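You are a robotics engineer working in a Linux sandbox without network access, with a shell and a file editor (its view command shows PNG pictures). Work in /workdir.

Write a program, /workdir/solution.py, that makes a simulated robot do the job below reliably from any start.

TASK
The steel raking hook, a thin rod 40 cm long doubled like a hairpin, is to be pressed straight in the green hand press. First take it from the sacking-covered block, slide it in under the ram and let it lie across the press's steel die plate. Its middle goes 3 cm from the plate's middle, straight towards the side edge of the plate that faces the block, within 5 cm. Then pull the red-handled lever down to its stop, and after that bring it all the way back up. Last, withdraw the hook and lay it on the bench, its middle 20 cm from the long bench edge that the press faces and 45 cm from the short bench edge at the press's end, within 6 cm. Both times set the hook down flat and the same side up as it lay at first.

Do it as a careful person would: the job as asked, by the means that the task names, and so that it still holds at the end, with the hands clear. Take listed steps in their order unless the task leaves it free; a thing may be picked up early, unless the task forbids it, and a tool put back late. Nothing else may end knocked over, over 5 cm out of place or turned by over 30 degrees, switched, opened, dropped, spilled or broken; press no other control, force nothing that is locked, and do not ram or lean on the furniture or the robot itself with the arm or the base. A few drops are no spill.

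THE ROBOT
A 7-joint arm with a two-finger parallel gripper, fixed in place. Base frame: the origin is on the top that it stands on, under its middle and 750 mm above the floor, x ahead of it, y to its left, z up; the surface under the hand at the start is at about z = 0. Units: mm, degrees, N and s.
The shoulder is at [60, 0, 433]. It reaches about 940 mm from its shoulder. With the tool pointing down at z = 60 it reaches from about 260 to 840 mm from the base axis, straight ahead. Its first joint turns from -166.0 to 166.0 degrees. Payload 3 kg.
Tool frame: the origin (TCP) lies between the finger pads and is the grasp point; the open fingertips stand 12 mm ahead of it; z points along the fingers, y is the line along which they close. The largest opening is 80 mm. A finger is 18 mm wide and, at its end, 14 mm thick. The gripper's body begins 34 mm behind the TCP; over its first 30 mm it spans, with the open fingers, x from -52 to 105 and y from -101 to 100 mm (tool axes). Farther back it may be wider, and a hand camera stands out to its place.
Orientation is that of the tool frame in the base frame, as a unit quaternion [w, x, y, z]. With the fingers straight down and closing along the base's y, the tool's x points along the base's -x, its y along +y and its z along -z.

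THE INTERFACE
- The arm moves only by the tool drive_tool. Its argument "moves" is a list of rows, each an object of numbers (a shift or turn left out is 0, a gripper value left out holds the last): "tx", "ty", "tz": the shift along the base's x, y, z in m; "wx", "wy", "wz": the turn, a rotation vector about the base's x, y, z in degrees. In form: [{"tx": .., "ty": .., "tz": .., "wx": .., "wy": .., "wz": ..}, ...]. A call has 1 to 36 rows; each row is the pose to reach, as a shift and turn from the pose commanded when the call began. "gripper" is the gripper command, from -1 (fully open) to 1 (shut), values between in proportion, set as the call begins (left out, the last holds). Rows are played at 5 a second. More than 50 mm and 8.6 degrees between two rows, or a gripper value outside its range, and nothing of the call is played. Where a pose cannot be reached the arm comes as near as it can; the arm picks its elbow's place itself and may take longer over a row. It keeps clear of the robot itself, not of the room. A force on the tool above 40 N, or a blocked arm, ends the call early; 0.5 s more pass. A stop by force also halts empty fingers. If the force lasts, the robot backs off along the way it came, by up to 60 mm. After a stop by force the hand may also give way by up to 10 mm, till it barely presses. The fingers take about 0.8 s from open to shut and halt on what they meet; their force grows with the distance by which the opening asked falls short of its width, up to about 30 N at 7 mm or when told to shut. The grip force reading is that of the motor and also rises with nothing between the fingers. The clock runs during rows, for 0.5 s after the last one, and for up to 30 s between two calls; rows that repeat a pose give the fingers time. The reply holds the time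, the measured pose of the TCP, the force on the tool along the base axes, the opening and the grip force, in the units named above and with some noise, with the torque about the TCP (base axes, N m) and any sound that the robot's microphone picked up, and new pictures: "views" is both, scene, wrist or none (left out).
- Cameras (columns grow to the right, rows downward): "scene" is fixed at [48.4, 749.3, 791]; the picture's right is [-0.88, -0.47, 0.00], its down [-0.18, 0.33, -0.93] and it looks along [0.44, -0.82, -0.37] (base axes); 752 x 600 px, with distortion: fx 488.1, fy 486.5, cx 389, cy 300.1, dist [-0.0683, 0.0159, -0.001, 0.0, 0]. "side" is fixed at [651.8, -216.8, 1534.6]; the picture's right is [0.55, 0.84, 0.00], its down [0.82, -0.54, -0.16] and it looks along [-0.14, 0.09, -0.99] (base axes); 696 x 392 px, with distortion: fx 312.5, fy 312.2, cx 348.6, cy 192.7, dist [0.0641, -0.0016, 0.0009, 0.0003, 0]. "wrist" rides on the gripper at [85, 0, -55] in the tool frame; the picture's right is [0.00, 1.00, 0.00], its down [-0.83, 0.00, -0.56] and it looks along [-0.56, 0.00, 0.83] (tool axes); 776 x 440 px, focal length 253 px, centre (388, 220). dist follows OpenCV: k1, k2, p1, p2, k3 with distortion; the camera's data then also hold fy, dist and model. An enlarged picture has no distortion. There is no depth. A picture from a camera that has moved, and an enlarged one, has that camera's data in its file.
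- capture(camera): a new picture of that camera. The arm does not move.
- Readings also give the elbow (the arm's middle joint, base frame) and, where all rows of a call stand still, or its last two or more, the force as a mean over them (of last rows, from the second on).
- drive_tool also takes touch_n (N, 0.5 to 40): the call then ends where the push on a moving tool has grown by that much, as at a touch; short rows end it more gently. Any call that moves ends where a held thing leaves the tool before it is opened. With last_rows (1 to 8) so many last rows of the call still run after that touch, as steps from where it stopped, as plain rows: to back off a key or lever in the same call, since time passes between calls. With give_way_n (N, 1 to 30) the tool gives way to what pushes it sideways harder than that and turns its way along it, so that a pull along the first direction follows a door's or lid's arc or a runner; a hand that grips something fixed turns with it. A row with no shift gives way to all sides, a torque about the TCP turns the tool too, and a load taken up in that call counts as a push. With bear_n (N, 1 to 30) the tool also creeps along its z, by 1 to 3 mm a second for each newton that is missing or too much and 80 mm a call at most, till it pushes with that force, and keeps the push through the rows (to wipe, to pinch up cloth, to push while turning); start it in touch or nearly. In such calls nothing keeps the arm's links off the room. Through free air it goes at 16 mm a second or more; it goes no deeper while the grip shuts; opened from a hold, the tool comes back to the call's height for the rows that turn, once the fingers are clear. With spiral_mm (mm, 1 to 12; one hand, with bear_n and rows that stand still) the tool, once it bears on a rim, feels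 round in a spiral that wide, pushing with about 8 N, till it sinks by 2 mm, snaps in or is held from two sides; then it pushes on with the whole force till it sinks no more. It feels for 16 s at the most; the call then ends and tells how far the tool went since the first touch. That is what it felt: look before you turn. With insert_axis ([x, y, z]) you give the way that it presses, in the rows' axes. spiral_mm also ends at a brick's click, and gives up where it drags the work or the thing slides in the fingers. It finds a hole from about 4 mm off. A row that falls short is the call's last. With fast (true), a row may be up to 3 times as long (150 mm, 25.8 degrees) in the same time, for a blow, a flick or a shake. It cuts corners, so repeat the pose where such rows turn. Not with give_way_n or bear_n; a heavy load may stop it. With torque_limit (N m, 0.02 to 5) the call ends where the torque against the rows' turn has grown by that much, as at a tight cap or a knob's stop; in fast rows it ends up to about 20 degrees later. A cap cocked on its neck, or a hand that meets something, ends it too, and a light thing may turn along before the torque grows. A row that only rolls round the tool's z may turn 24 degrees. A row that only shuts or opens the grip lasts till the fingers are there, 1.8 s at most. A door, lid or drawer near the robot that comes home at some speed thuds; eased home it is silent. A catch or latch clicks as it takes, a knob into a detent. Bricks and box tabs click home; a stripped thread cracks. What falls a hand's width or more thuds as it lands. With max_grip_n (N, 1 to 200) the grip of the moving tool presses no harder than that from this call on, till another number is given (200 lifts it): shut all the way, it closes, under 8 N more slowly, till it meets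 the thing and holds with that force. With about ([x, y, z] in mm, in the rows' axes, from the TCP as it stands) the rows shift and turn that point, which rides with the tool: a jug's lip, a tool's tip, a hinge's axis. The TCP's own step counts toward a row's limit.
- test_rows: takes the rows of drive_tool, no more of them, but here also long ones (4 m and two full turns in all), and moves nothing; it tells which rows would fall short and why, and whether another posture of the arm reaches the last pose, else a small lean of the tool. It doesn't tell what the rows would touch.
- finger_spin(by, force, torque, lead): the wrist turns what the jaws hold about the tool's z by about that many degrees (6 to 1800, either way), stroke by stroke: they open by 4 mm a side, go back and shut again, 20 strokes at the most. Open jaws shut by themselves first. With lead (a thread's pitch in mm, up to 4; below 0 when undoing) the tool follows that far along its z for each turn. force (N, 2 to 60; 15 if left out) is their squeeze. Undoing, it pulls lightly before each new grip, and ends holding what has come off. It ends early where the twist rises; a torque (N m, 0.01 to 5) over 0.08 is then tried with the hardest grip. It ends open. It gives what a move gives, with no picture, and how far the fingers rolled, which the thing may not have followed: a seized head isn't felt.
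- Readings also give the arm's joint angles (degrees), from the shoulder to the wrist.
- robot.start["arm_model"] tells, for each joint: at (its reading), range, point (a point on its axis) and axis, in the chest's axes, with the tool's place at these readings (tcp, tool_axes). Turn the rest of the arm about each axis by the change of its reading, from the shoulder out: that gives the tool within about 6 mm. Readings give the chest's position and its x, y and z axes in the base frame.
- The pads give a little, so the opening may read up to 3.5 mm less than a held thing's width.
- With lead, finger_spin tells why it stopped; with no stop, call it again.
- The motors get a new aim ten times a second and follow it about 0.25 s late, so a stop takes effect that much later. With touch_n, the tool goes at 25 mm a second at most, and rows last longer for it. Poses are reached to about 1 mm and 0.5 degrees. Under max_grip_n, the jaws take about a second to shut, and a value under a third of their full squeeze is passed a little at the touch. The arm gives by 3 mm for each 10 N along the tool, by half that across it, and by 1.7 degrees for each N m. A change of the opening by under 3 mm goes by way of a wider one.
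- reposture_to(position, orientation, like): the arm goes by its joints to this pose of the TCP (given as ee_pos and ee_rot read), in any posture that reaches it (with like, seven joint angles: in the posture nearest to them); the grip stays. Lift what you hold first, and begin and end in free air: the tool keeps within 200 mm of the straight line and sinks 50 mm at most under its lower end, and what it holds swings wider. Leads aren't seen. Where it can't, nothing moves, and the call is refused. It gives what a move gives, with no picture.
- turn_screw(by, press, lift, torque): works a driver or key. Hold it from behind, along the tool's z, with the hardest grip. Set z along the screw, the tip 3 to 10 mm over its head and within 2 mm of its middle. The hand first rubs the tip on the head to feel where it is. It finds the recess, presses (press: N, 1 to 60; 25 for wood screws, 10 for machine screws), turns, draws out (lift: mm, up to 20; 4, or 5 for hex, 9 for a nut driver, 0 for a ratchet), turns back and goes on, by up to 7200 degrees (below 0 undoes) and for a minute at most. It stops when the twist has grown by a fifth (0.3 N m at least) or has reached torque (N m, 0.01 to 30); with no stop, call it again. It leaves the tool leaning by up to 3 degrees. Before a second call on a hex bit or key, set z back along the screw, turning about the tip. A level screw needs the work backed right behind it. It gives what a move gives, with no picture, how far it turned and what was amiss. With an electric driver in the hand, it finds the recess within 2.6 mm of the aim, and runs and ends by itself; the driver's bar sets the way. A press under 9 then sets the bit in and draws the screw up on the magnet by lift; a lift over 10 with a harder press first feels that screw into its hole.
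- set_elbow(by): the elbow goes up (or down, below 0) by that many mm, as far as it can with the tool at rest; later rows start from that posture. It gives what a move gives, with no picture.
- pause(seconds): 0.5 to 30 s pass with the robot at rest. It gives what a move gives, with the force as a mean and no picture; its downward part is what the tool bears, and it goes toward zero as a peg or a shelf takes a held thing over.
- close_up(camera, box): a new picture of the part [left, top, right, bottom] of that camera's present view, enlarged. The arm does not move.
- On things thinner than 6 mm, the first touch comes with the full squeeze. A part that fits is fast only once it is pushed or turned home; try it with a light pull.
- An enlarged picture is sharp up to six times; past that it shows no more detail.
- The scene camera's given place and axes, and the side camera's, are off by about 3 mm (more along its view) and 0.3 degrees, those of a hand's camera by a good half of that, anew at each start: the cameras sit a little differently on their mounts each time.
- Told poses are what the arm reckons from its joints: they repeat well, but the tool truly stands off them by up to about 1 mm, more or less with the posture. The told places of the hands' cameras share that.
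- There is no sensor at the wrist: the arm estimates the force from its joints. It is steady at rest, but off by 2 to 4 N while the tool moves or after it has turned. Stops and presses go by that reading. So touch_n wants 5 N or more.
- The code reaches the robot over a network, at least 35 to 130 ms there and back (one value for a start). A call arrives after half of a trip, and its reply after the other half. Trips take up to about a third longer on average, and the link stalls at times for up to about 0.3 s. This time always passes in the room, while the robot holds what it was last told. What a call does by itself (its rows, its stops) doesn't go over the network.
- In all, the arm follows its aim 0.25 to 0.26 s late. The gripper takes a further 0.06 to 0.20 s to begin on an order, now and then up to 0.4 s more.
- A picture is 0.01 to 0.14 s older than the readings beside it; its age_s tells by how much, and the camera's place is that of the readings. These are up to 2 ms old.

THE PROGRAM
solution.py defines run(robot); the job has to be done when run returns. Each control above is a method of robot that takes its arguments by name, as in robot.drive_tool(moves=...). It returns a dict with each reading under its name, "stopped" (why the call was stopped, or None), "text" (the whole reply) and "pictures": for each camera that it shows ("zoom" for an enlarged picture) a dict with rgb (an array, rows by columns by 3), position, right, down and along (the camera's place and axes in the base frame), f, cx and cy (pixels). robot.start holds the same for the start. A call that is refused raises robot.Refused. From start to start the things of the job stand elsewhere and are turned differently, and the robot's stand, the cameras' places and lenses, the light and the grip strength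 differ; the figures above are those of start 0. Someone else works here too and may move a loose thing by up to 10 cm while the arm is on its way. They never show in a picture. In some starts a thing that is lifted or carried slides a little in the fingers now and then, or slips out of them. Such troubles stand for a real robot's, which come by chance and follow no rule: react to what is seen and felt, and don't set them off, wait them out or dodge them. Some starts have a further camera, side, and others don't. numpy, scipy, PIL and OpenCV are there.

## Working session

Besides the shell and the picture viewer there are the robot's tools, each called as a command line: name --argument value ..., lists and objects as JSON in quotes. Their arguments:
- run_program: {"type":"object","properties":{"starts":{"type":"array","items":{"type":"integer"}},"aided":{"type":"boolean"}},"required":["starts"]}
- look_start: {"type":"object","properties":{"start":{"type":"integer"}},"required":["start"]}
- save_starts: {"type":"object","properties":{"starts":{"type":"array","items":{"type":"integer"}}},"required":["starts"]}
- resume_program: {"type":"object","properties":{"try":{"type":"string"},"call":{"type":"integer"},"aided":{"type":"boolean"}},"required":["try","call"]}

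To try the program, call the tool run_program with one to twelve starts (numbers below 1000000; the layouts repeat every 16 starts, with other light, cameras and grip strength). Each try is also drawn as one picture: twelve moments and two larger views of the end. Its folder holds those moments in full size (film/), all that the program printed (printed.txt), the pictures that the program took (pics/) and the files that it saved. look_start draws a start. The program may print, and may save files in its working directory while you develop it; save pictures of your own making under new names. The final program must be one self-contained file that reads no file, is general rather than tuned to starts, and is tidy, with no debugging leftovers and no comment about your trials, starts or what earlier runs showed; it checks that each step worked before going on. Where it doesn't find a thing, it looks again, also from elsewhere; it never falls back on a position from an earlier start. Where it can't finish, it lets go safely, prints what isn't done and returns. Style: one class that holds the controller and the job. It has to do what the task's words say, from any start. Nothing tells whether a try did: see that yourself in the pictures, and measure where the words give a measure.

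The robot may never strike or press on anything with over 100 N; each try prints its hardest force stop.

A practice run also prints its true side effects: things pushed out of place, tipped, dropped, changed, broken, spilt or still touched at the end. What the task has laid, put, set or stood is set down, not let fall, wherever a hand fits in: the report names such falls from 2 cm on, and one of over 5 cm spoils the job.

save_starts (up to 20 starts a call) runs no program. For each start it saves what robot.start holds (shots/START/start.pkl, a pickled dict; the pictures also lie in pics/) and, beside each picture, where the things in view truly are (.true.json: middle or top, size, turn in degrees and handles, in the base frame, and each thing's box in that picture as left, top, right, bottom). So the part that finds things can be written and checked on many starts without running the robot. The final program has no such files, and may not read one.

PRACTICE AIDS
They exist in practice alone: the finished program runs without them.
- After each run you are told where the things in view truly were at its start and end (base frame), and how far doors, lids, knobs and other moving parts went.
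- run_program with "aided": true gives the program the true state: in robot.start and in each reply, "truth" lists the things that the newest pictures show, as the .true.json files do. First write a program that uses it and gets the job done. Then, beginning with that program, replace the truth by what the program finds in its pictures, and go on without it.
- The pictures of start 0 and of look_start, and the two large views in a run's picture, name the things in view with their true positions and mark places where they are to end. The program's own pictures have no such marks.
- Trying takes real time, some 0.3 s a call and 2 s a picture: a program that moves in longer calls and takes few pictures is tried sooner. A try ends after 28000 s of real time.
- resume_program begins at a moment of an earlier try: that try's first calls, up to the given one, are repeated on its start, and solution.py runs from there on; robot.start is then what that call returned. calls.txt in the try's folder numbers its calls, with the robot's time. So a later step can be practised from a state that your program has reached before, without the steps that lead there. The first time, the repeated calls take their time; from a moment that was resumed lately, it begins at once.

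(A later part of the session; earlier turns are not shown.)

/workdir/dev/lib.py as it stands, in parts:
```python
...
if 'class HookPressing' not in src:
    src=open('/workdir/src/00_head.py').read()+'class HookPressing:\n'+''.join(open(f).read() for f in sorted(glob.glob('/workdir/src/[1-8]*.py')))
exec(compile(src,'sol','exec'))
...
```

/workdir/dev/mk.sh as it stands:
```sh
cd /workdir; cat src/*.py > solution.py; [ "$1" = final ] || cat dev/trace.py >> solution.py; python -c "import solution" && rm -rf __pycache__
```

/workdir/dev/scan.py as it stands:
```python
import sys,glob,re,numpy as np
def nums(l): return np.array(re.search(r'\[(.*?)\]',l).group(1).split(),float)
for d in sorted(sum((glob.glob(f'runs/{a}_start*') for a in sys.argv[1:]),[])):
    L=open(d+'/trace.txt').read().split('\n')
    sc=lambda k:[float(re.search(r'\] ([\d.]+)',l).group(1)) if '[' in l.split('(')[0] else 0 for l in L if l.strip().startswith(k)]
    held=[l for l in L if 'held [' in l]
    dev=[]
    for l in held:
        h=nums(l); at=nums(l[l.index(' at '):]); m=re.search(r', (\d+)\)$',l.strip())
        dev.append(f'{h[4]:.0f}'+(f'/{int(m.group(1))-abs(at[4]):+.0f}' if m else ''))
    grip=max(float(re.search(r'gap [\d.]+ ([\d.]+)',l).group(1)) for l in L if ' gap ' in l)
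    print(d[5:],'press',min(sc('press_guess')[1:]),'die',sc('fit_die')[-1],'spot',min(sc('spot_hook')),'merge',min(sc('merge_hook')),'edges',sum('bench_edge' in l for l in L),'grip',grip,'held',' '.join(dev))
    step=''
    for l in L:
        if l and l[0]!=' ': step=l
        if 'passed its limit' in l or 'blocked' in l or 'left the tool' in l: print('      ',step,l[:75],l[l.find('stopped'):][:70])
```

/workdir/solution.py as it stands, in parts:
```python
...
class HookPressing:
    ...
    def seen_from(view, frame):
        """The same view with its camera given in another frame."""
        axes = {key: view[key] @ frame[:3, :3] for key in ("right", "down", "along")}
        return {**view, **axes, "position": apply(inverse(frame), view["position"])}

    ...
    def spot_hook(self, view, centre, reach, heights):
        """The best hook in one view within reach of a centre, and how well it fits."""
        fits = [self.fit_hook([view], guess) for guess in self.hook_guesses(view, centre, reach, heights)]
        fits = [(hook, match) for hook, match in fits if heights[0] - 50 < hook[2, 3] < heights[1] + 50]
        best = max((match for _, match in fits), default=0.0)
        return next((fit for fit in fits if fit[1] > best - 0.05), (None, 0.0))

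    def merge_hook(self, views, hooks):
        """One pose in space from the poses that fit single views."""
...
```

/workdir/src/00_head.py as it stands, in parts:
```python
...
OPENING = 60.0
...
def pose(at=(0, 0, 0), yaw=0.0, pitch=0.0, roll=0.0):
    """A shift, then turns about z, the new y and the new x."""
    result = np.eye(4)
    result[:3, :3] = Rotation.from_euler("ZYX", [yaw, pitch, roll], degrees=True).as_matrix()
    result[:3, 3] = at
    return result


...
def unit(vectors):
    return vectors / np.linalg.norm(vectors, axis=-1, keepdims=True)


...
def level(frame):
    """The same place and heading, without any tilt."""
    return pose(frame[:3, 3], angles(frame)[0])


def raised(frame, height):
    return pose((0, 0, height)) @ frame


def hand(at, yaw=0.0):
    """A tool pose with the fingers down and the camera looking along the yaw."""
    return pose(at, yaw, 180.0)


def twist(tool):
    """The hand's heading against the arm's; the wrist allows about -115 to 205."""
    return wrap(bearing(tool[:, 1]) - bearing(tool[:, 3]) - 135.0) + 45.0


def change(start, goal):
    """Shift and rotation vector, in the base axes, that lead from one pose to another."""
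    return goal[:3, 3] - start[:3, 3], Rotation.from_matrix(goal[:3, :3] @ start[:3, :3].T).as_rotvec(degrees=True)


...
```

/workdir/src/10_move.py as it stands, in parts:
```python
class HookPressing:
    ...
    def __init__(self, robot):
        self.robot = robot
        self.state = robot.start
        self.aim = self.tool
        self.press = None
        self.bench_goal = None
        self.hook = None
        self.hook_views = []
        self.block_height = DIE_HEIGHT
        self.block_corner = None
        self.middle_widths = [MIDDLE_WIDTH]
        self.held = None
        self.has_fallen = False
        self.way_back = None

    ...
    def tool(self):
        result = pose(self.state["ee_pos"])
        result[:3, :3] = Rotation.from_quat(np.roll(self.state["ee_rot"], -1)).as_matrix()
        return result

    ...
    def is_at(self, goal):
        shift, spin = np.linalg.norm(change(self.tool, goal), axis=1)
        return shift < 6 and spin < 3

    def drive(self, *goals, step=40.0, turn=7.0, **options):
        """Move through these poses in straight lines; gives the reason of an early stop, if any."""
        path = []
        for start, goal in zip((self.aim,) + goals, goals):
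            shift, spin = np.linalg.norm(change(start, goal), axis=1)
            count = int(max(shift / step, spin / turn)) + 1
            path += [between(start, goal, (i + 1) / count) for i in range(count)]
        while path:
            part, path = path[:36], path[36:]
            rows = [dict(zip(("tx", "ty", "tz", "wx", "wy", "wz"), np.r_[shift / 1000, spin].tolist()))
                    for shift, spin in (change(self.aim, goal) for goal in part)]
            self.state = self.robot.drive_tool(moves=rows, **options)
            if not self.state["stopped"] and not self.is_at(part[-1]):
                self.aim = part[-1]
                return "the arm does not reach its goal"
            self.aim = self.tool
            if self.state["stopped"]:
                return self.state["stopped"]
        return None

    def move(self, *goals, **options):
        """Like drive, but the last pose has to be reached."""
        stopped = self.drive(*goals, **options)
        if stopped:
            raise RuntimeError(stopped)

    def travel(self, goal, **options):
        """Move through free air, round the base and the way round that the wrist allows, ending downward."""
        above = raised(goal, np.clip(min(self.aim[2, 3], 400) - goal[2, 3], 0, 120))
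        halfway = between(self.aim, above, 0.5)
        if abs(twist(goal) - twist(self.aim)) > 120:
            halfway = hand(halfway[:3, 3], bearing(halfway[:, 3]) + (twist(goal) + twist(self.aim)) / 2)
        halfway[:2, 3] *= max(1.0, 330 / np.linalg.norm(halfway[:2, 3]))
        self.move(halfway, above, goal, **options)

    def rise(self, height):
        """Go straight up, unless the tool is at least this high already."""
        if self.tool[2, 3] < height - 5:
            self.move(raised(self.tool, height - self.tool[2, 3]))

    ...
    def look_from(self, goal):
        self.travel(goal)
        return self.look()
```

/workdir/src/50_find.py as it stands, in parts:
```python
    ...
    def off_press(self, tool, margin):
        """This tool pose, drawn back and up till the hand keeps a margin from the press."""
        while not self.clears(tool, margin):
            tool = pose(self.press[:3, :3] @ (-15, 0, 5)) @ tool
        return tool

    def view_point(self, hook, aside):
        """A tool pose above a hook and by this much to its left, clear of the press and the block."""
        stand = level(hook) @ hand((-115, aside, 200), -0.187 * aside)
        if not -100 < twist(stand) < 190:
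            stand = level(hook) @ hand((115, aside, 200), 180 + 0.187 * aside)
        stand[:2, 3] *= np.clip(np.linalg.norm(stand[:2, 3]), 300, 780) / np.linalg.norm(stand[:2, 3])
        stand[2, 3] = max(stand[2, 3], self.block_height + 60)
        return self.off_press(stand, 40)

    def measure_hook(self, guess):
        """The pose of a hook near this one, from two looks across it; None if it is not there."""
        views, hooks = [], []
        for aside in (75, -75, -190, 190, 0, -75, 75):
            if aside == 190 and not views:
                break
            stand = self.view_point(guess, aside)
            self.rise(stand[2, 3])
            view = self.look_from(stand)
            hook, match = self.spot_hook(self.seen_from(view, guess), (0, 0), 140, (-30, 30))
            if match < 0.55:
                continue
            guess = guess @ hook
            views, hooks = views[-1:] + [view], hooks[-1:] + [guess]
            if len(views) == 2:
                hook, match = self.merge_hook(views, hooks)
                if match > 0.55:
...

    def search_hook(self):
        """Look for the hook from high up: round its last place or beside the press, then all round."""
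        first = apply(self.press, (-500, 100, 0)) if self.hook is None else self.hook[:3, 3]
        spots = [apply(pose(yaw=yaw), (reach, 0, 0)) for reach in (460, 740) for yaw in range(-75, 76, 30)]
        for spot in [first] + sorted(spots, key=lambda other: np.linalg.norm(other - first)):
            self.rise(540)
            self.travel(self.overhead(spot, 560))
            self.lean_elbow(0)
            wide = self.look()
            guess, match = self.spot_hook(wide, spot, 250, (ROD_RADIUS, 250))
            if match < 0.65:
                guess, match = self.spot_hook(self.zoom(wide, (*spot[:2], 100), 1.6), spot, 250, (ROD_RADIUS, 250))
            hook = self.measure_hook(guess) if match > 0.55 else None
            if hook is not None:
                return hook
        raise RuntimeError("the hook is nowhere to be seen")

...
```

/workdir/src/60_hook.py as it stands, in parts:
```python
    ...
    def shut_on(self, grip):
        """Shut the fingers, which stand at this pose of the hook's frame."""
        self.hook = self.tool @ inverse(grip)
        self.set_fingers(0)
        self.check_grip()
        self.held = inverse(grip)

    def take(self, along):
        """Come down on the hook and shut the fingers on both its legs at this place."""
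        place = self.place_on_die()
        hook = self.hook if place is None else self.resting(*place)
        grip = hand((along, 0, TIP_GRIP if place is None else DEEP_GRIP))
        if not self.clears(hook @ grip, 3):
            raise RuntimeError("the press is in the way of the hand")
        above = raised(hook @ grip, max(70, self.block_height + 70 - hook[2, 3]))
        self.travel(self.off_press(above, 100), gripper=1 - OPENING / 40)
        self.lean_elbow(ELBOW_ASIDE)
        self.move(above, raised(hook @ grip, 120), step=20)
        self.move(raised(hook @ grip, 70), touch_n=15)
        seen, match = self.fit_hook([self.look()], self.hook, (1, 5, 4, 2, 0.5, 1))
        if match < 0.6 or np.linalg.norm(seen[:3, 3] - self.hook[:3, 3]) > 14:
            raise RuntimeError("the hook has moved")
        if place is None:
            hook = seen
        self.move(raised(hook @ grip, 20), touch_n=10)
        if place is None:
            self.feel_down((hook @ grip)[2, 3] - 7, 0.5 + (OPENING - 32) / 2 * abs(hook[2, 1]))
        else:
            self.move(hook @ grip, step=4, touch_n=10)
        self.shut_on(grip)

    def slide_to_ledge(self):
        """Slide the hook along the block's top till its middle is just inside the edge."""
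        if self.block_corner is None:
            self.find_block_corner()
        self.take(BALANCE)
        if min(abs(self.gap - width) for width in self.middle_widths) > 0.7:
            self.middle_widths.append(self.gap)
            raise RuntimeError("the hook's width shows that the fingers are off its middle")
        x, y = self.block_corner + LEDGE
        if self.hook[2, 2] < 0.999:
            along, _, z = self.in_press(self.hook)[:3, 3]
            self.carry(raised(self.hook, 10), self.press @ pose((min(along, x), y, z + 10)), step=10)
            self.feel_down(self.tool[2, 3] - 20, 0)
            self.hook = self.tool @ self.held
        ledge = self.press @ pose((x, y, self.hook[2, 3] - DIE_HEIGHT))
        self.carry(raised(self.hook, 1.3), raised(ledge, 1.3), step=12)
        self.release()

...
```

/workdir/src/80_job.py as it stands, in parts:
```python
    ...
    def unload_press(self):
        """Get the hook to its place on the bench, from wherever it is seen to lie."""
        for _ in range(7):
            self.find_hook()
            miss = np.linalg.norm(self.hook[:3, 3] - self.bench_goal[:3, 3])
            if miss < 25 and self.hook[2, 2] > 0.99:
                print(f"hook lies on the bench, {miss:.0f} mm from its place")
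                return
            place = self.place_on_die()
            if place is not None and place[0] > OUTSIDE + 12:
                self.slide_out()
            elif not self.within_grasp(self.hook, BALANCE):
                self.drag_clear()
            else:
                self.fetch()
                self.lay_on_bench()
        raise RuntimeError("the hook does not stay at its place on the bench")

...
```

```bash
cd /workdir; cat > dev/tipstat.py <<'EOF'
import glob,re,sys,numpy as np
rows=[]
for d in sorted(sum((glob.glob(f'runs/{a}_start*') for a in sys.argv[1:]),[])):
    try: L=open(d+'/trace.txt').read().split('\n')
    except: continue
    m=next(l for l in L if 'merge_hook' in l)
    h=np.array(re.search(r'\[(.*?)\]',m).group(1).split(),float)
    i=L.index('take'); 
    seg=L[i:i+16]
    k=next(j for j,l in enumerate(seg) if l.strip().startswith('v'))
    zs=[(float(re.search(r', ([\d.]+)\] gap ([\d.]+)',l).group(1)),float(re.search(r'gap ([\d.]+)',l).group(1))) for l in seg[k+1:] if ' drive ' in l]
    j=next((j for j,(z,g) in enumerate(zs) if g<45),None)
    if j is None: continue
    rows.append((int(d.split('start')[1])%16,d[5:],'z',h[2],'pitch',h[4],'roll',h[5],'touch',zs[j-2][0],'back',zs[j-1][0],'shut',*zs[j], m[m.rfind(','):] if '([' in m else ''))
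for r in sorted(rows): print(*r)
EOF
python dev/tipstat.py 025 026 027 028 029 031
```

```text
0 026_start32 z 183.6 pitch -0.3 roll -0.0 touch 197.4 back 197.5 shut 197.4 31.6 , 0)
0 027_start48 z 186.0 pitch -0.7 roll 0.1 touch 197.3 back 197.4 shut 197.4 31.6 
0 031_start32 z 183.5 pitch -0.4 roll -0.6 touch 197.8 back 197.9 shut 198.0 31.6 , 0)
1 025_start17 z 188.5 pitch -0.4 roll 0.6 touch 197.2 back 197.3 shut 197.3 31.9 , 0)
1 026_start33 z 188.4 pitch -0.3 roll 0.7 touch 197.6 back 197.6 shut 198.5 31.8 , 0)
1 027_start49 z 182.4 pitch 0.3 roll 0.6 touch 197.4 back 198.6 shut 198.5 31.7 
1 031_start33 z 188.9 pitch -0.4 roll 0.7 touch 197.8 back 199.0 shut 198.4 31.8 , 0)
2 026_start34 z 186.0 pitch -0.6 roll 0.1 touch 198.0 back 198.0 shut 198.1 31.5 , 0)
2 027_start50 z 187.3 pitch -0.4 roll -0.6 touch 197.5 back 197.9 shut 197.9 31.6 
2 031_start34 z 186.7 pitch -0.6 roll -0.1 touch 197.7 back 197.7 shut 197.8 31.5 , 0)
3 026_start35 z 186.6 pitch -0.3 roll 1.3 touch 198.7 back 198.8 shut 199.5 31.6 , 0)
3 027_start51 z 189.2 pitch -0.8 roll 0.1 touch 198.0 back 198.1 shut 198.0 31.7 
3 031_start35 z 186.8 pitch -0.3 roll 1.2 touch 198.7 back 199.8 shut 199.7 31.6 , 0)
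4 025_start20 z 183.5 pitch -0.4 roll 0.7 touch 196.9 back 198.0 shut 198.4 31.7 , 0)
4 026_start36 z 186.4 pitch -0.6 roll -1.5 touch 198.4 back 199.6 shut 199.5 31.5 , 0)
4 027_start52 z 185.0 pitch -0.3 roll -1.2 touch 199.0 back 199.7 shut 199.4 31.9 
4 031_start36 z 186.4 pitch -0.6 roll -1.7 touch 198.8 back 200.0 shut 202.4 0.0 , 0)
5 025_start21 z 185.8 pitch -0.1 roll 0.0 touch 197.4 back 197.4 shut 197.3 31.7 , 0)
5 026_start37 z 193.3 pitch -0.4 roll -0.7 touch 197.9 back 198.0 shut 197.9 31.6 , 0)
5 027_start53 z 193.9 pitch -0.3 roll -0.8 touch 198.6 back 199.7 shut 199.6 31.6 
5 031_start37 z 192.9 pitch -0.3 roll -0.8 touch 198.0 back 197.9 shut 198.3 31.6 , 0)
6 026_start38 z 189.2 pitch -0.3 roll -0.2 touch 197.3 back 198.3 shut 198.1 31.6 , 0)
6 027_start54 z 186.4 pitch -0.3 roll 0.2 touch 197.9 back 198.0 shut 198.4 31.9 
6 031_start38 z 189.5 pitch -0.3 roll 0.2 touch 197.4 back 197.4 shut 197.5 31.6 , 0)
7 026_start39 z 189.2 pitch -0.5 roll 0.5 touch 197.6 back 197.7 shut 198.5 32.0 , 0)
7 027_start55 z 190.4 pitch -0.4 roll 0.6 touch 197.6 back 198.6 shut 198.5 31.7 
7 031_start39 z 189.3 pitch -0.5 roll 0.6 touch 197.5 back 198.6 shut 197.9 29.2 , 0)
8 025_start24 z 189.5 pitch 0.3 roll 11.4 touch 191.9 back 195.3 shut 195.3 31.9 , 13)
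8 026_start40 z 186.5 pitch 0.7 roll 12.5 touch 190.7 back 194.2 shut 194.1 32.2 , 13)
8 028_start56 z 186.3 pitch 0.5 roll 11.7 touch 190.4 back 193.5 shut 193.5 32.2 
8 031_start40 z 186.5 pitch 0.7 roll 12.6 touch 190.6 back 193.9 shut 193.9 32.2 , 13)
9 025_start25 z 188.3 pitch -0.5 roll 1.0 touch 198.3 back 199.1 shut 198.5 31.9 , 0)
9 026_start41 z 186.9 pitch -0.2 roll 0.5 touch 197.2 back 197.3 shut 197.3 31.7 , 0)
9 028_start57 z 189.3 pitch -0.3 roll -0.1 touch 198.5 back 198.5 shut 198.5 31.5 
9 031_start41 z 186.6 pitch -0.2 roll -0.0 touch 196.9 back 196.9 shut 196.8 33.6 , 0)
10 026_start42 z 190.8 pitch -0.3 roll -0.0 touch 197.8 back 197.9 shut 197.9 31.7 , 0)
10 029_start58 z 188.3 pitch -0.6 roll -0.5 touch 197.8 back 197.9 shut 197.9 31.7 
11 026_start43 z 188.6 pitch -0.4 roll -0.3 touch 197.5 back 197.5 shut 197.5 31.6 , 0)
11 029_start59 z 186.7 pitch -0.5 roll 0.2 touch 197.8 back 197.8 shut 198.2 31.7 
11 031_start43 z 188.6 pitch -0.4 roll -0.3 touch 197.4 back 197.4 shut 197.4 31.5 , 0)
12 027_start44 z 185.9 pitch -0.2 roll -0.0 touch 197.1 back 197.2 shut 197.3 31.7 
13 027_start45 z 186.1 pitch -0.6 roll 0.4 touch 197.7 back 197.7 shut 197.8 31.7 
14 025_start30 z 184.8 pitch -0.3 roll 0.5 touch 197.7 back 197.7 shut 197.8 31.7 , 0)
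14 027_start46 z 186.0 pitch -0.7 roll -0.1 touch 197.6 back 197.6 shut 197.7 31.6 
15 027_start47 z 184.5 pitch -0.3 roll -0.5 touch 197.5 back 197.6 shut 197.5 31.7 
```

```bash
cd /workdir; python - <<'EOF'
def sub(path, old, new):
    s=open(path).read()
    assert s.count(old)==1, (path, old, s.count(old))
    open(path,'w').write(s.replace(old,new))
sub('src/10_move.py','''            if not self.state["stopped"] and not self.is_at(part[-1]):
                self.aim = part[-1]
                return "the arm does not reach its goal"
            self.aim = self.tool
            if self.state["stopped"]:
                return self.state["stopped"]
        return None
''','''            if self.state["stopped"] or not self.is_at(part[-1]):
                return self.state["stopped"] or "the arm does not reach its goal"
        return None
''')
s=open('src/10_move.py').read()
s=s.replace("        self.aim = self.tool\n","").replace("self.aim","self.tool")
open('src/10_move.py','w').write(s)
sub('src/10_move.py','''        halfway[:2, 3] *= max(1.0, 330 / np.linalg.norm(halfway[:2, 3]))
        self.move(halfway, above, goal, **options)''','''        self.move(within_reach(halfway), above, goal, **options)''')
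sub('src/00_head.py','''def change(start, goal):''','''def within_reach(tool):
    """This pose, shifted towards or away from the base till the arm gets there with ease."""
    out = tool[:3, 3] * (1, 1, 0)
    return pose(unit(out) * np.clip(np.linalg.norm(out), 370, 780) - out) @ tool


def change(start, goal):''')
s=open('src/50_find.py').read()
a=s.index('    def view_point'); b=s.index('    def search_hook')
s=s[:a]+'''    def view_point(self, hook, aside):
        """A tool pose above a hook and by this much to its left, clear of the press and the block."""
        stand = within_reach(level(hook) @ hand((-115, aside, 200), -0.187 * aside))
        stand = stand @ pose(yaw=twist(stand) - np.clip(twist(stand), -100, 190))
        return self.off_press(raised(stand, max(0, self.block_height + 60 - stand[2, 3])), 40)

    def measure_hook(self, guess):
        """The pose of a hook near this one, from two looks across it that agree; None if it is not there."""
        sightings = []
        for aside in (75, -75, -190, 190, 0):
            stand = self.view_point(guess, aside)
            self.rise(stand[2, 3])
            view = self.look_from(stand)
            seen, match = self.spot_hook(self.seen_from(view, guess), (0, 0), 140, (-30, 30))
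            if match < 0.55:
                continue
            for other_view, other in sightings:
                hook, match = self.merge_hook([other_view, view], [guess @ other, guess @ seen])
                if match > 0.6:
                    self.hook_views = [other_view, view]
                    return hook
            sightings.insert(0, (view, seen))
        return None

'''+s[b:]
open('src/50_find.py','w').write(s)
sub('src/60_hook.py','''        if place is None:
            hook = seen
''','''        if place is None:
            hook = level(seen) if lies_flat(seen) else seen
''')
sub('src/60_hook.py','''0.5 + (OPENING - 32) / 2 * abs(hook[2, 1]))''','''back=17 * abs(hook[2, 1]))''')
sub('src/60_hook.py','''        if self.hook[2, 2] < 0.999:
''','''        if not lies_flat(self.hook):
''')
sub('src/80_job.py','''self.hook[2, 2] > 0.99''','''lies_flat(self.hook)''')
sub('src/00_head.py','''def raised(frame, height):''','''def lies_flat(frame):
    """Whether a pose is level as far as the pictures can tell."""
    return frame[2, 2] > np.cos(np.radians(5))


def raised(frame, height):''')
EOF
sed -n 30,75p src/10_move.py; sh dev/mk.sh; python - <<'EOF'
import sys; sys.path.insert(0,'/workdir'); sys.dont_write_bytecode=True
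from solution import *
t=hand((440,345,390),-70); print(twist(t)); t2=t@pose(yaw=twist(t)-np.clip(twist(t),-100,190)); print(twist(t2))
t=hand((440,-345,390),160); print(twist(t)); t2=t@pose(yaw=twist(t)-np.clip(twist(t),-100,190)); print(twist(t2))
EOF
grep -h merge_hook runs/02[5689]_*/trace.txt | awk '{gsub(/[\[\]]/," "); print $4,$6,$7}' | awk '$1<15{print}' | tr '\n' ';'
```

```text
    def in_press(self, frame):
        return inverse(self.press) @ frame

    def is_at(self, goal):
        shift, spin = np.linalg.norm(change(self.tool, goal), axis=1)
        return shift < 6 and spin < 3

    def drive(self, *goals, step=40.0, turn=7.0, **options):
        """Move through these poses in straight lines; gives the reason of an early stop, if any."""
        path = []
        for start, goal in zip((self.tool,) + goals, goals):
            shift, spin = np.linalg.norm(change(start, goal), axis=1)
            count = int(max(shift / step, spin / turn)) + 1
            path += [between(start, goal, (i + 1) / count) for i in range(count)]
        while path:
            part, path = path[:36], path[36:]
            rows = [dict(zip(("tx", "ty", "tz", "wx", "wy", "wz"), np.r_[shift / 1000, spin].tolist()))
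                    for shift, spin in (change(self.tool, goal) for goal in part)]
            self.state = self.robot.drive_tool(moves=rows, **options)
            if self.state["stopped"] or not self.is_at(part[-1]):
                return self.state["stopped"] or "the arm does not reach its goal"
        return None

    def move(self, *goals, **options):
        """Like drive, but the last pose has to be reached."""
        stopped = self.drive(*goals, **options)
        if stopped:
            raise RuntimeError(stopped)

    def travel(self, goal, **options):
        """Move through free air, round the base and the way round that the wrist allows, ending downward."""
        above = raised(goal, np.clip(min(self.tool[2, 3], 400) - goal[2, 3], 0, 120))
        halfway = between(self.tool, above, 0.5)
        if abs(twist(goal) - twist(self.tool)) > 120:
            halfway = hand(halfway[:3, 3], bearing(halfway[:, 3]) + (twist(goal) + twist(self.tool)) / 2)
        self.move(within_reach(halfway), above, goal, **options)

    def rise(self, height):
        """Go straight up, unless the tool is at least this high already."""
        if self.tool[2, 3] < height - 5:
            self.move(raised(self.tool, height - self.tool[2, 3]))

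    def feel_along(self, shift, back=1.0):
        """Go by this shift at most, till something is felt twice at one place; back off and give that place."""
        goal = pose(shift) @ self.tool
        for _ in range(5):
-108.09967183072271
-100.0
198.09967183072274
190.0
4.2 -0.3 0.2;4.3 -0.4 -0.;0.6 -0.1 -0.3;4.9 -0.5 -0.2;4.1 -0.4 0.1;-0. -0. 0.;-1. -0.1 0.3;4.5 -0.2 0.1;2.9 -0.2 -0.1;2.2 -0.3 0.1;0.4 -0.2 0.;4.5 0. 0.3;5.6 -0.1 -0.4;5.1 -0.3 -0.1;1.3 -0.1 0.1;3.1 0.1 0.3;6.5 -0.3 0.2;4. -0.3 -0.6;1.5 -0.2 -0.2;4.6 -0.3 -0.2;4.9 -0.4 0.1;2.5 -0.3 -0.3;
```

```bash
cd /workdir; python dev/mk_faults.py 33:p0.2 34:p0.35 35:p0.5 36:w2 37:p0.7 38:p0.1 40:p0.45 42:p0.28; python -B -c "import solution"
```

```text
(no output)
```

run_program --starts '[33,34,35,36,37,38,40,42]' --aided true

```text
start 33: the program ran to its end; ended at 321 s after 185 calls; force stops 0; side effects: rake was dropped, not set down; picture: runs/032_start33/film.png
truly, at the start (base frame, mm): raking hook middle [585.0, 250.0, 188.0], turned -43.0 degrees; press die top [799.0, -247.0, 62.0], turned -45.0 degrees; press lever middle [929.0, -211.0, 456.0], turned to -0.0 degrees (shut 0.0, open 85.0); bench's press end top [516.0, -474.0, 0.0], turned -45.0 degrees
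truly, at the end (base frame, mm): raking hook middle [528.0, 44.0, 6.0], turned -53.0 degrees; press die top [799.0, -247.0, 62.0], turned -45.0 degrees; press lever middle [929.0, -211.0, 456.0], turned to -0.0 degrees (shut 0.0, open 85.0); bench's press end top [516.0, -474.0, 0.0], turned -45.0 degrees; press ram middle [799.0, -247.0, 281.0], slid to -0.0 (shut 0.0, open 86.0); laid set's two-tab leaf middle [591.0, 395.0, 188.0], turned 53.0 degrees
truly, parts that move: press lever turns from 0 (shut) to 85 (open) degrees: -0 at the start, -0 to -0 on the way, -0 at the end; press ram slides from 0 (shut) to 86 (open) mm: -0 at the start, -0 to -0 on the way, -0 at the end
fault p0.2
DROP at [-374.2   63.9  155.4    0.1   -0.5   -0. ]
load_press: left the tool
load_press: stopped in row 10: the force on the tool changed by as much as was asked; the commanded pose now lies on the row's line, as far along as the tool got
load_press: stopped in row 3: the force on the tool changed by as much as was asked; the commanded pose now lies on the row's line, as far along as the tool got
load_press: stopped in row 3: the force on the tool changed by as much as was asked; the commanded pose now lies on the row's line, as far along as the tool got
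load_press: stopped in row 3: the force on the tool changed by as much as was asked; the commanded pose now lies on the row's line, as far along as the tool got
load_press: stopped in row 3: the force on the tool changed by as much as was asked; the commanded pose now lies on the row's line, as far along as the tool got
load_press: stopped in row 3: the force on the tool changed by as much as was asked; the commanded pose now lies on the row's line, as far along as the tool got
not confirmed: which side is up; the hook slipped from the fingers, and its sides look alike
not done: lay the hook across the die plate; pull the lever down and bring it back up; lay the hook on the bench

start 34: the program ran to its end; ended at 237 s after 134 calls; force stops 1, the hardest at 40 N; side effects: none; picture: runs/032_start34/film.png
truly, at the start (base frame, mm): raking hook middle [498.0, 234.0, 188.0], turned -57.0 degrees; press die top [799.0, -247.0, 62.0], turned -45.0 degrees; press lever middle [929.0, -211.0, 456.0], turned to -0.0 degrees (shut 0.0, open 85.0); bench's press end top [516.0, -474.0, 0.0], turned -45.0 degrees
truly, at the end (base frame, mm): raking hook middle [783.0, -225.0, 65.0], turned -44.0 degrees; press die top [799.0, -247.0, 62.0], turned -45.0 degrees; press lever middle [929.0, -211.0, 456.0], turned to -0.0 degrees (shut 0.0, open 85.0); bench's press end top [516.0, -474.0, 0.0], turned -45.0 degrees; press ram middle [799.0, -247.0, 281.0], slid to -0.0 (shut 0.0, open 86.0)
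truly, parts that move: press lever turns from 0 (shut) to 85 (open) degrees: -0 at the start, -0 to -0 on the way, -0 at the end; press ram slides from 0 (shut) to 86 (open) mm: -0 at the start, -0 to -0 on the way, -0 at the end; hinge's free leaf turns from 178 (shut) to 0 (open) degrees: -0 at the start, -0 to -0 on the way, -0 at the end
fault p0.35
DROP at [-360.1   18.9  153.9    0.2   -0.5   -0.1]
load_press: left the tool
hook lies across the die plate, 2 mm from its place
not confirmed: which side is up; the hook slipped from the fingers, and its sides look alike
done

start 35: the program ran to its end; ended at 230 s after 132 calls; force stops 0; side effects: none; picture: runs/032_start35/film.png
truly, at the start (base frame, mm): raking hook middle [523.0, 199.0, 188.0], turned -40.0 degrees; press die top [799.0, -247.0, 62.0], turned -45.0 degrees; press lever middle [929.0, -211.0, 456.0], turned to -0.0 degrees (shut 0.0, open 85.0); bench's press end top [516.0, -474.0, 0.0], turned -45.0 degrees
truly, at the end (base frame, mm): raking hook middle [783.0, -225.0, 65.0], turned -43.0 degrees; press die top [799.0, -247.0, 62.0], turned -45.0 degrees; press lever middle [929.0, -211.0, 456.0], turned to -0.0 degrees (shut 0.0, open 85.0); bench's press end top [516.0, -474.0, 0.0], turned -45.0 degrees; press ram middle [799.0, -247.0, 281.0], slid to -0.0 (shut 0.0, open 86.0)
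truly, parts that move: press lever turns from 0 (shut) to 85 (open) degrees: -0 at the start, -0 to -0 on the way, -0 at the end; press ram slides from 0 (shut) to 86 (open) mm: -0 at the start, -0 to -0 on the way, -0 at the end; hinge's free leaf turns from 178 (shut) to 0 (open) degrees: -0 at the start, -0 to -0 on the way, -0 at the end; hinge's free leaf turns from 178 (shut) to 0 (open) degrees: -0 at the start, -0 to -0 on the way, -0 at the end; hinge's free leaf turns from 178 (shut) to 0 (open) degrees: -0 at the start, -0 to -0 on the way, -0 at the end
fault p0.5
DROP at [-349.4  -24.9  157.    -0.2   -0.1   -0.3]
load_press: left the tool
hook lies across the die plate, 1 mm from its place
not confirmed: which side is up; the hook slipped from the fingers, and its sides look alike
done

start 36: the program ran to its end; ended at 204 s after 113 calls; force stops 0; side effects: none; picture: runs/032_start36/film.png
truly, at the start (base frame, mm): raking hook middle [457.0, 208.0, 188.0], turned -51.0 degrees; press die top [799.0, -247.0, 62.0], turned -45.0 degrees; press lever middle [929.0, -211.0, 456.0], turned to -0.0 degrees (shut 0.0, open 85.0); bench's press end top [516.0, -474.0, 0.0], turned -45.0 degrees
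truly, at the end (base frame, mm): raking hook middle [783.0, -223.0, 65.0], turned -43.0 degrees; press die top [799.0, -247.0, 62.0], turned -45.0 degrees; press lever middle [929.0, -211.0, 456.0], turned to -0.0 degrees (shut 0.0, open 85.0); bench's press end top [516.0, -474.0, 0.0], turned -45.0 degrees; press ram middle [799.0, -247.0, 281.0], slid to -0.0 (shut 0.0, open 86.0)
truly, parts that move: press lever turns from 0 (shut) to 85 (open) degrees: -0 at the start, -0 to -0 on the way, -0 at the end; press ram slides from 0 (shut) to 86 (open) mm: -0 at the start, -0 to -0 on the way, -0 at the end; hinge's free leaf turns from 178 (shut) to 0 (open) degrees: -0 at the start, -0 to -0 on the way, -0 at the end
fault w2
DROP at [-309.7 -170.5  155.9    0.     0.5    0.2]
load_press: left the tool
hook lies across the die plate, 1 mm from its place
not confirmed: which side is up; the hook slipped from the fingers, and its sides look alike
done

start 37: the program ran to its end; ended at 202 s after 111 calls; force stops 0; side effects: none; picture: runs/032_start37/film.png
truly, at the start (base frame, mm): raking hook middle [440.0, 235.0, 188.0], turned -49.0 degrees; press die top [799.0, -247.0, 62.0], turned -45.0 degrees; press lever middle [929.0, -211.0, 456.0], turned to -0.0 degrees (shut 0.0, open 85.0); bench's press end top [516.0, -474.0, 0.0], turned -45.0 degrees
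truly, at the end (base frame, mm): raking hook middle [782.0, -223.0, 65.0], turned -44.0 degrees; press die top [799.0, -247.0, 62.0], turned -45.0 degrees; press lever middle [929.0, -211.0, 456.0], turned to -0.0 degrees (shut 0.0, open 85.0); bench's press end top [516.0, -474.0, 0.0], turned -45.0 degrees; press ram middle [799.0, -247.0, 281.0], slid to -0.0 (shut 0.0, open 86.0)
truly, parts that move: press lever turns from 0 (shut) to 85 (open) degrees: -0 at the start, -0 to -0 on the way, -0 at the end; press ram slides from 0 (shut) to 86 (open) mm: -0 at the start, -0 to -0 on the way, -0 at the end; hinge's free leaf turns from 178 (shut) to 0 (open) degrees: -0 at the start, -0 to -0 on the way, -0 at the end; hinge's free leaf turns from 178 (shut) to 0 (open) degrees: -0 at the start, -0 to -0 on the way, -0 at the end; hinge's free leaf turns from 178 (shut) to 0 (open) degrees: -0 at the start, -0 to -0 on the way, -0 at the end
fault p0.7
DROP at [-332.8  -83.6  155.1    0.2   -0.5   -0. ]
load_press: left the tool
hook lies across the die plate, 1 mm from its place
not confirmed: which side is up; the hook slipped from the fingers, and its sides look alike
done

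start 38: the program ran to its end; ended at 211 s after 117 calls; force stops 0; side effects: none; picture: runs/032_start38/film.png
truly, at the start (base frame, mm): raking hook middle [503.0, 190.0, 188.0], turned -42.0 degrees; press die top [799.0, -247.0, 62.0], turned -45.0 degrees; press lever middle [929.0, -211.0, 456.0], turned to -0.0 degrees (shut 0.0, open 85.0); bench's press end top [516.0, -474.0, 0.0], turned -45.0 degrees
truly, at the end (base frame, mm): raking hook middle [781.0, -225.0, 65.0], turned -43.0 degrees; press die top [799.0, -247.0, 62.0], turned -45.0 degrees; press lever middle [929.0, -211.0, 456.0], turned to -0.0 degrees (shut 0.0, open 85.0); bench's press end top [516.0, -474.0, 0.0], turned -45.0 degrees; press ram middle [799.0, -247.0, 281.0], slid to -0.0 (shut 0.0, open 86.0)
truly, parts that move: press lever turns from 0 (shut) to 85 (open) degrees: -0 at the start, -0 to -0 on the way, -0 at the end; press ram slides from 0 (shut) to 86 (open) mm: -0 at the start, -0 to -0 on the way, -0 at the end; hinge's free leaf turns from 178 (shut) to 0 (open) degrees: -0 at the start, -0 to -0 on the way, -0 at the end; hinge's free leaf turns from 178 (shut) to 0 (open) degrees: -0 at the start, -0 to -0 on the way, -0 at the end; hinge's free leaf turns from 178 (shut) to 0 (open) degrees: -0 at the start, -0 to -0 on the way, -0 at the end
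fault p0.1
DROP at [-381.2   91.3  155.1    0.4   -0.     0.1]
load_press: left the tool
hook lies across the die plate, 2 mm from its place
not confirmed: which side is up; the hook slipped from the fingers, and its sides look alike
done

start 40: the program ran to its end; ended at 223 s after 122 calls; force stops 1, the hardest at 40 N; side effects: none; picture: runs/032_start40/film.png
truly, at the start (base frame, mm): raking hook middle [479.0, 167.0, 188.0], turned -44.0 degrees; press die top [799.0, -247.0, 62.0], turned -45.0 degrees; press lever middle [929.0, -211.0, 456.0], turned to -0.0 degrees (shut 0.0, open 85.0); bench's press end top [516.0, -474.0, 0.0], turned -45.0 degrees
truly, at the end (base frame, mm): raking hook middle [784.0, -227.0, 65.0], turned -43.0 degrees; press die top [799.0, -247.0, 62.0], turned -45.0 degrees; press lever middle [929.0, -211.0, 456.0], turned to -0.0 degrees (shut 0.0, open 85.0); bench's press end top [516.0, -474.0, 0.0], turned -45.0 degrees; press ram middle [799.0, -247.0, 281.0], slid to -0.0 (shut 0.0, open 86.0)
truly, parts that move: press lever turns from 0 (shut) to 85 (open) degrees: -0 at the start, -0 to -0 on the way, -0 at the end; press ram slides from 0 (shut) to 86 (open) mm: -0 at the start, -0 to -0 on the way, -0 at the end; hinge's free leaf turns from 178 (shut) to 0 (open) degrees: -0 at the start, -0 to -0 on the way, -0 at the end
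fault p0.45
DROP at [-353.3  -12.6  155.5   -0.4   -0.5   -0. ]
load_press: left the tool
hook lies across the die plate, 1 mm from its place
not confirmed: which side is up; the hook slipped from the fingers, and its sides look alike
done

start 42: the program ran to its end; ended at 324 s after 178 calls; force stops 0; side effects: rake was dropped, not set down; picture: runs/032_start42/film.png
truly, at the start (base frame, mm): raking hook middle [534.0, 201.0, 188.0], turned -36.0 degrees; press die top [799.0, -247.0, 62.0], turned -45.0 degrees; press lever middle [929.0, -211.0, 456.0], turned to -0.0 degrees (shut 0.0, open 85.0); bench's press end top [516.0, -474.0, 0.0], turned -45.0 degrees
truly, at the end (base frame, mm): raking hook middle [540.0, 25.0, 5.0], turned -55.0 degrees; press die top [799.0, -247.0, 62.0], turned -45.0 degrees; press lever middle [929.0, -211.0, 456.0], turned to -0.0 degrees (shut 0.0, open 85.0); bench's press end top [516.0, -474.0, 0.0], turned -45.0 degrees; press ram middle [799.0, -247.0, 281.0], slid to -0.0 (shut 0.0, open 86.0)
truly, parts that move: press lever turns from 0 (shut) to 85 (open) degrees: -0 at the start, -0 to -0 on the way, -0 at the end; press ram slides from 0 (shut) to 86 (open) mm: -0 at the start, -0 to -0 on the way, -0 at the end
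fault p0.28
DROP at [-365.2   40.   155.4    0.3   -0.6   -0. ]
load_press: left the tool
load_press: the fingers do not hold both legs of the hook
load_press: stopped in row 13: the force on the tool changed by as much as was asked; the commanded pose now lies on the row's line, as far along as the tool got
load_press: stopped in row 3: the force on the tool changed by as much as was asked; the commanded pose now lies on the row's line, as far along as the tool got
load_press: stopped in row 3: the force on the tool changed by as much as was asked; the commanded pose now lies on the row's line, as far along as the tool got
load_press: stopped in row 3: the force on the tool changed by as much as was asked; the commanded pose now lies on the row's line, as far along as the tool got
load_press: stopped in row 3: the force on the tool changed by as much as was asked; the commanded pose now lies on the row's line, as far along as the tool got
not confirmed: which side is up; the hook slipped from the fingers, and its sides look alike
not done: lay the hook across the die plate; pull the lever down and bring it back up; lay the hook on the bench
```

```bash
cd /workdir; python dev/scan.py 032 | cut -c1-200; for s in 33 42; do echo == $s; sed -n '/^DROP/,$p' runs/032_start$s/trace.txt | grep -v -E "^   v[0-9]" | grep -n -E "" | sed -n '/merge_hook/,$p' | cut -c1-175 | head -44; done
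```

```text
032_start33 press 0.77 die 0.76 spot 0.31 merge 0.8 edges 2 grip 26.5 held -0/-0
032_start34 press 0.73 die 0.74 spot 0.38 merge 0.94 edges 2 grip 42.6 held -0/-0 -0/-0 0/+0 0/+1
       take    #79 drive 143.3 [556.7, -86.8, 12.7] gap 59.8 0.0 F [-0.9, -0.5, 0.1] el stopped in row 10: the force on the tool passed its limit at 
032_start35 press 0.75 die 0.75 spot 0.33 merge 0.07 edges 2 grip 38.4 held -0/-0 0/-0 -0/-0 1/+1
032_start36 press 0.77 die 0.79 spot 0.4 merge 0.91 edges 2 grip 45.3 held -1/-0 -0/+0 0/+1 0/+1 1/+3
032_start37 press 0.69 die 0.74 spot 0.48 merge 0.12 edges 2 grip 44.7 held -0/-0 -0/+0 0/+1 -0/+1
032_start38 press 0.75 die 0.73 spot 0.34 merge 0.94 edges 2 grip 40.2 held -0/+1 0/+1 1/+0 1/+0 2/+0
032_start40 press 0.76 die 0.83 spot 0.51 merge 0.97 edges 2 grip 22.4 held -1/-1 0/+0 0/+0 1/+0
       take    #35 drive 67.1 [468.8, 167.6, 190.6] gap 60.5 0.0 F [0.2, -0.1, 0.1] el  stopped in row 11: the force on the tool passed its limit at 
032_start42 press 0.75 die 0.76 spot 0.43 merge 0.83 edges 2 grip 42.6 held -1/-1
== 33
20:   merge_hook [540.9  54.3   8.5 -41.5   1.1   0.7] 0.8 ([538.0, 51.0, 6.0], -43.0, 179)
21:drag_clear
22:take
23:   #63 drive 111.8 [646.6, -37.8, 265.0] gap 60.3 0.0 F [1.1, 0.9, -0.9] el 699 [-28  22  25 118 -12  44  46]  
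24:   #64 drive 114.0 [645.5, -38.6, 135.4] gap 60.3 0.1 F [1.3, -0.1, 1.3] el 639 [-22  37  18 117 -19  29  50]  
25:   #65 drive 116.6 [645.5, -38.9, 84.8] gap 60.3 0.1 F [-1.1, 0.0, 0.1] el 606 [-21  44  16 114 -23  25  52]  
26:   #67 drive 119.2 [645.1, -38.7, 35.1] gap 60.3 0.2 F [0.6, 0.9, 0.8] el 571 [-18  50  12 110 -24  22  54]  
27:   #68 drive 122.2 [645.9, -38.8, 12.5] gap 60.2 0.1 F [-0.2, -0.5, -0.2] el 554 [-17  54  11 108 -24  21  54] stopped in row 11: the force on the tool changed by as much  
28:   #69 drive 123.5 [645.7, -38.8, 12.5] gap 60.3 0.1 F [-0.8, -0.4, 0.6] el 554 [-17  54  10 108 -24  20  54] stopped in row 2: the force on the tool changed by as much a 
29:   #70 drive 124.2 [645.8, -38.8, 12.5] gap 60.3 0.0 F [-0.6, -0.3, 0.1] el 554 [-17  54  10 108 -24  20  54]  
30:   #71 drive 127.0 [645.9, -38.9, 12.6] gap 22.3 26.1 F [-0.5, -0.3, -0.1] el 554 [-17  54  10 108 -24  20  54]  
31:   #72 drive 129.6 [621.5, -63.6, 13.2] gap 24.4 26.2 F [4.7, 5.2, -0.7] el 565 [-19  52   9 113 -25  17  53] stopped in row 10: the force on the tool changed by as much  
32:let_go
33:   #73 drive 131.8 [621.6, -63.6, 13.3] gap 24.4 25.8 F [5.2, 5.2, -0.5] el 565 [-19  52   9 113 -25  17  53]  
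34:   #74 drive 132.9 [621.9, -63.5, 12.7] gap 24.1 25.8 F [2.1, 2.3, 0.4] el 564 [-19  52   9 113 -24  17  54] stopped in row 3: the force on the tool changed by as much a 
35:   #75 drive 133.6 [621.4, -63.5, 14.1] gap 24.2 25.9 F [3.5, 1.7, -0.2] el 566 [-18  52   9 113 -24  17  54]  
36:   #76 drive 135.6 [620.6, -63.6, 13.1] gap 60.2 0.0 F [-0.5, -1.2, 0.4] el 565 [-18  52   9 113 -25  17  53]  
37:   #77 drive 137.6 [620.1, -63.8, 269.1] gap 60.2 0.0 F [-0.8, -2.4, -0.4] el 713 [-30  17  24 124 -10  41  42]  
38:find_hook
39:   #78 drive 139.9 [485.3, 165.0, 248.8] gap 60.2 0.1 F [-1.0, -1.5, 1.9] el 743 [-13   4  34 146  -4  30  81]  
40:   spot_hook [ 37.2   8.4 -11.5 177.1   0.   -0. ] 0.31 ([528.0, 45.0, 6.0], -53.0, 179)
41:   #80 drive 143.0 [384.1, 54.1, 248.1] gap 60.2 0.1 F [-0.8, -0.6, 1.0] el 757 [-12 -17  26 168  16  28  28]  
42:   spot_hook [-1.1 20.   3.9 -8.2  0.6  0.5] 1.0 ([528.0, 45.0, 6.0], -53.0, 179)
43:   #82 drive 145.7 [367.8, -35.5, 248.0] gap 60.2 0.0 F [-0.4, -1.1, 1.4] el 758 [-16 -20  12 172   8  28  -5]  
44:   spot_hook [-0.7 19.4  4.3 -8.3  0.5  1.1] 1.0 ([528.0, 45.0, 6.0], -53.0, 179)
45:   merge_hook [532.   47.1   8.3 -50.9   1.2   1.7] 1.0 ([528.0, 45.0, 6.0], -53.0, 179)
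46:drag_clear
47:take
48:   #84 drive 149.4 [608.3, -46.3, 265.5] gap 60.2 0.1 F [-1.9, -0.8, 1.8] el 719 [-18  14  13 127  -2  39  47]  
49:   #85 repos 150.8 [608.5, -46.5, 265.2] gap 60.2 0.0 F [-1.8, -0.4, -0.3] el 715 [-40  17  35 127 -12  40  54]  
50:   #86 drive 153.1 [607.3, -46.0, 135.1] gap 60.2 0.1 F [-1.7, -2.9, 0.6] el 653 [-31  34  23 125 -26  25  63]  
51:   #87 drive 155.7 [607.5, -46.3, 85.2] gap 60.2 0.1 F [0.8, 0.3, -0.7] el 621 [-27  41  18 122 -29  21  65]  
52:   #89 drive 158.3 [607.3, -46.8, 35.4] gap 60.2 0.1 F [-0.4, 0.8, 1.8] el 585 [-23  48  14 118 -33  18  70]  
53:   #90 drive 161.2 [607.7, -46.8, 12.5] gap 60.2 0.5 F [-0.2, -1.0, -2.1] el 568 [-21  51  12 115 -34  17  70] stopped in row 11: the force on the tool changed by as much  
54:   #91 drive 162.3 [607.7, -46.8, 12.5] gap 60.2 0.3 F [-0.2, 1.0, 0.3] el 568 [-21  51  12 115 -34  17  70] stopped in row 2: the force on the tool changed by as much a 
55:   #92 drive 163.1 [607.7, -46.8, 12.5] gap 60.2 0.3 F [0.0, 1.0, -0.1] el 568 [-21  51  12 115 -34  17  70]  
56:   #93 drive 166.0 [607.8, -46.7, 12.5] gap 23.5 26.0 F [0.7, 1.6, -0.6] el 567 [-21  51  12 115 -34  17  70]  
57:   #94 drive 167.2 [607.5, -46.8, 12.8] gap 23.5 26.2 F [3.3, 0.7, 1.9] el 568 [-21  51  12 116 -34  16  70] stopped in row 3: the force on the tool changed by as much a 
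58:let_go
59:   #95 drive 169.4 [607.6, -46.8, 12.8] gap 23.5 26.3 F [3.8, 0.9, 1.7] el 568 [-21  51  12 115 -33  17  70]  
60:   #96 drive 170.6 [607.8, -46.7, 12.5] gap 23.5 26.0 F [0.9, 0.3, -0.1] el 568 [-21  51  12 115 -33  17  70] stopped in row 3: the force on the tool changed by as much a 
61:   #97 drive 171.3 [607.6, -46.8, 12.9] gap 23.5 26.1 F [2.4, 2.5, -0.5] el 568 [-21  51  12 115 -33  17  70]  
62:   #98 drive 173.2 [606.4, -47.0, 13.9] gap 59.5 0.1 F [-0.7, -0.4, -0.1] el 569 [-21  51  12 116 -33  17  70]  
63:   #99 drive 175.2 [606.1, -47.3, 267.6] gap 59.5 0.1 F [0.2, -0.5, -0.2] el 718 [-36  16  31 127 -12  40  55]  
== 42
16:   merge_hook [542.8  61.1  13.1 -43.4   0.6   6.4] 0.83 ([557.0, 40.0, 6.0], -45.0, 179)
17:drag_clear
18:take
19:   #60 drive 108.5 [644.6, -36.5, 268.8] gap 60.0 0.1 F [-0.1, -2.8, 1.0] el 708 [-23  18  19 122   0  36  38]  
20:   #61 drive 110.7 [643.9, -35.7, 140.2] gap 60.0 0.2 F [-0.1, -2.9, 1.8] el 648 [-18  34  13 121  -6  22  42]  
21:   #62 drive 113.3 [643.5, -35.7, 90.0] gap 60.0 0.0 F [0.4, 0.7, 0.0] el 616 [-17  41  11 118  -7  18  41]  
22:   #64 drive 116.1 [642.5, -37.0, 42.8] gap 60.0 0.1 F [-0.1, 0.7, -0.1] el 582 [-16  48  10 115  -7  14  40]  
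23:   #65 drive 119.2 [642.4, -37.8, 18.2] gap 60.0 0.1 F [0.5, -0.4, 0.1] el 562 [-15  52  10 112  -7  13  40] stopped in row 12: the force on the tool changed by as much  
24:   #66 drive 120.4 [642.6, -37.7, 18.1] gap 60.0 0.1 F [-0.6, -0.6, 0.5] el 562 [-15  52   9 112  -7  13  40] stopped in row 2: the force on the tool changed by as much a 
25:   #67 drive 121.2 [642.7, -37.7, 19.9] gap 60.0 0.1 F [-0.6, -0.9, -0.9] el 564 [-15  52   9 113  -7  13  40]  
26:   #68 drive 124.1 [642.6, -37.7, 19.7] gap 0.0 32.2 F [0.4, -0.8, -0.4] el 564 [-15  52   9 113  -7  13  40]  
27:let_go
28:   #69 drive 126.3 [642.6, -37.7, 19.7] gap 60.2 0.0 F [0.4, -1.6, -0.6] el 564 [-15  52   9 113  -7  13  40]  
29:   #70 drive 128.3 [642.1, -37.0, 270.9] gap 60.2 0.0 F [0.7, 0.6, -1.6] el 710 [-21  18  16 123   1  37  37]  
30:find_hook
31:   #71 drive 130.9 [507.4, 191.7, 251.4] gap 60.2 0.0 F [-0.2, -1.2, -0.4] el 736 [  0   8  23 140  -6  33  84]  
32:   spot_hook [-73.8 -87.8 -27.4  -4.5  -0.1   0.1] 0.49 ([558.0, 41.0, 6.0], -44.0, 179)
33:   #73 drive 133.6 [405.6, 80.5, 251.0] gap 60.2 0.1 F [1.9, 1.9, -1.7] el 758 [ -5 -13  20 164  10  28  35]  
34:   spot_hook [ 25.6   5.6 -10.1   0.8   0.2   0. ] 1.0 ([558.0, 41.0, 6.0], -44.0, 179)
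35:   #75 drive 136.3 [369.8, -2.6, 251.0] gap 60.2 0.0 F [1.9, -0.3, -0.6] el 758 [ -7 -20   8 172   6  28   3]  
36:   spot_hook [ 23.9  11.8 -16.    0.6  -0.1  -0.5] 1.0 ([558.0, 41.0, 6.0], -44.0, 179)
37:   merge_hook [561.4  44.8  10.8 -42.    0.9   0.3] 1.0 ([558.0, 41.0, 6.0], -44.0, 179)
38:drag_clear
39:take
40:   #77 drive 140.0 [651.2, -35.4, 267.5] gap 60.2 0.0 F [-1.4, 0.8, -0.1] el 702 [-10  20   6 117  -2  44  40]  
41:   #78 repos 141.7 [650.9, -35.3, 267.2] gap 60.2 0.1 F [0.2, 0.7, -2.1] el 692 [-40  25  38 117 -20  46  52]  
42:   #79 drive 143.9 [651.1, -35.9, 138.0] gap 60.2 0.1 F [-0.3, 0.2, 1.0] el 628 [-32  40  28 115 -31  33  58]  
43:   #80 drive 146.6 [650.5, -35.3, 88.1] gap 60.2 0.1 F [0.8, 0.7, 0.6] el 598 [-29  46  23 112 -34  29  60]  
44:   #82 drive 149.4 [649.8, -36.1, 36.9] gap 60.2 0.0 F [-0.1, -1.6, 0.0] el 563 [-26  53  19 108 -38  26  64]  
45:   #83 drive 152.4 [649.5, -36.4, 12.9] gap 60.2 0.1 F [-0.8, 0.9, 0.1] el 545 [-24  56  18 106 -38  24  64] stopped in row 11: the force on the tool changed by as much  
46:   #84 drive 153.5 [649.6, -36.4, 12.9] gap 60.2 0.0 F [-0.8, 0.0, 0.1] el 545 [-24  56  18 106 -38  24  64] stopped in row 1: the force on the tool changed by as much a 
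47:   #85 drive 154.3 [649.6, -36.4, 12.9] gap 60.2 0.0 F [-0.4, 0.0, 0.1] el 545 [-24  56  18 106 -38  24  64]  
48:   #86 drive 156.9 [649.6, -36.3, 12.9] gap 23.4 41.8 F [-0.3, 0.2, -0.1] el 545 [-24  56  18 106 -38  24  64]  
49:   #87 drive 160.2 [616.1, -69.6, 14.5] gap 25.3 42.4 F [3.9, 2.8, -1.0] el 562 [-27  53  15 113 -39  19  65] stopped in row 13: the force on the tool changed by as much  
50:let_go
51:   #88 drive 162.4 [616.1, -69.6, 14.6] gap 25.3 42.4 F [3.5, 2.4, -1.6] el 562 [-27  53  15 113 -39  19  65]  
52:   #89 drive 163.8 [616.7, -69.5, 13.2] gap 25.0 42.3 F [2.0, 1.2, -0.6] el 561 [-26  53  15 113 -38  19  65] stopped in row 4: the force on the tool changed by as much a 
53:   #90 drive 165.0 [617.1, -69.2, 13.4] gap 24.5 42.3 F [2.7, 1.9, -0.1] el 561 [-26  53  15 113 -38  19  66] stopped in row 3: the force on the tool changed by as much a 
54:   #91 drive 165.8 [617.6, -69.3, 14.1] gap 24.5 42.2 F [2.2, 3.6, 0.2] el 561 [-26  53  15 113 -38  19  66]  
55:   #92 drive 167.8 [616.7, -68.6, 14.0] gap 60.5 0.1 F [0.7, -0.6, 1.1] el 561 [-26  53  15 113 -38  19  65]  
56:   #93 drive 169.8 [615.9, -69.0, 271.3] gap 60.5 0.1 F [-0.3, -0.1, -1.8] el 713 [-43  18  36 125 -16  41  50]  
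57:find_hook
58:   #94 drive 172.3 [504.6, 150.2, 251.1] gap 60.5 0.0 F [0.2, 0.2, 2.0] el 739 [-28   7  46 143 -10  32  85]  
59:   spot_hook [ -66.2   -1.7  -23.  -178.1   -0.     0.2] 0.47 ([540.0, 26.0, 5.0], -55.0, 179)
```

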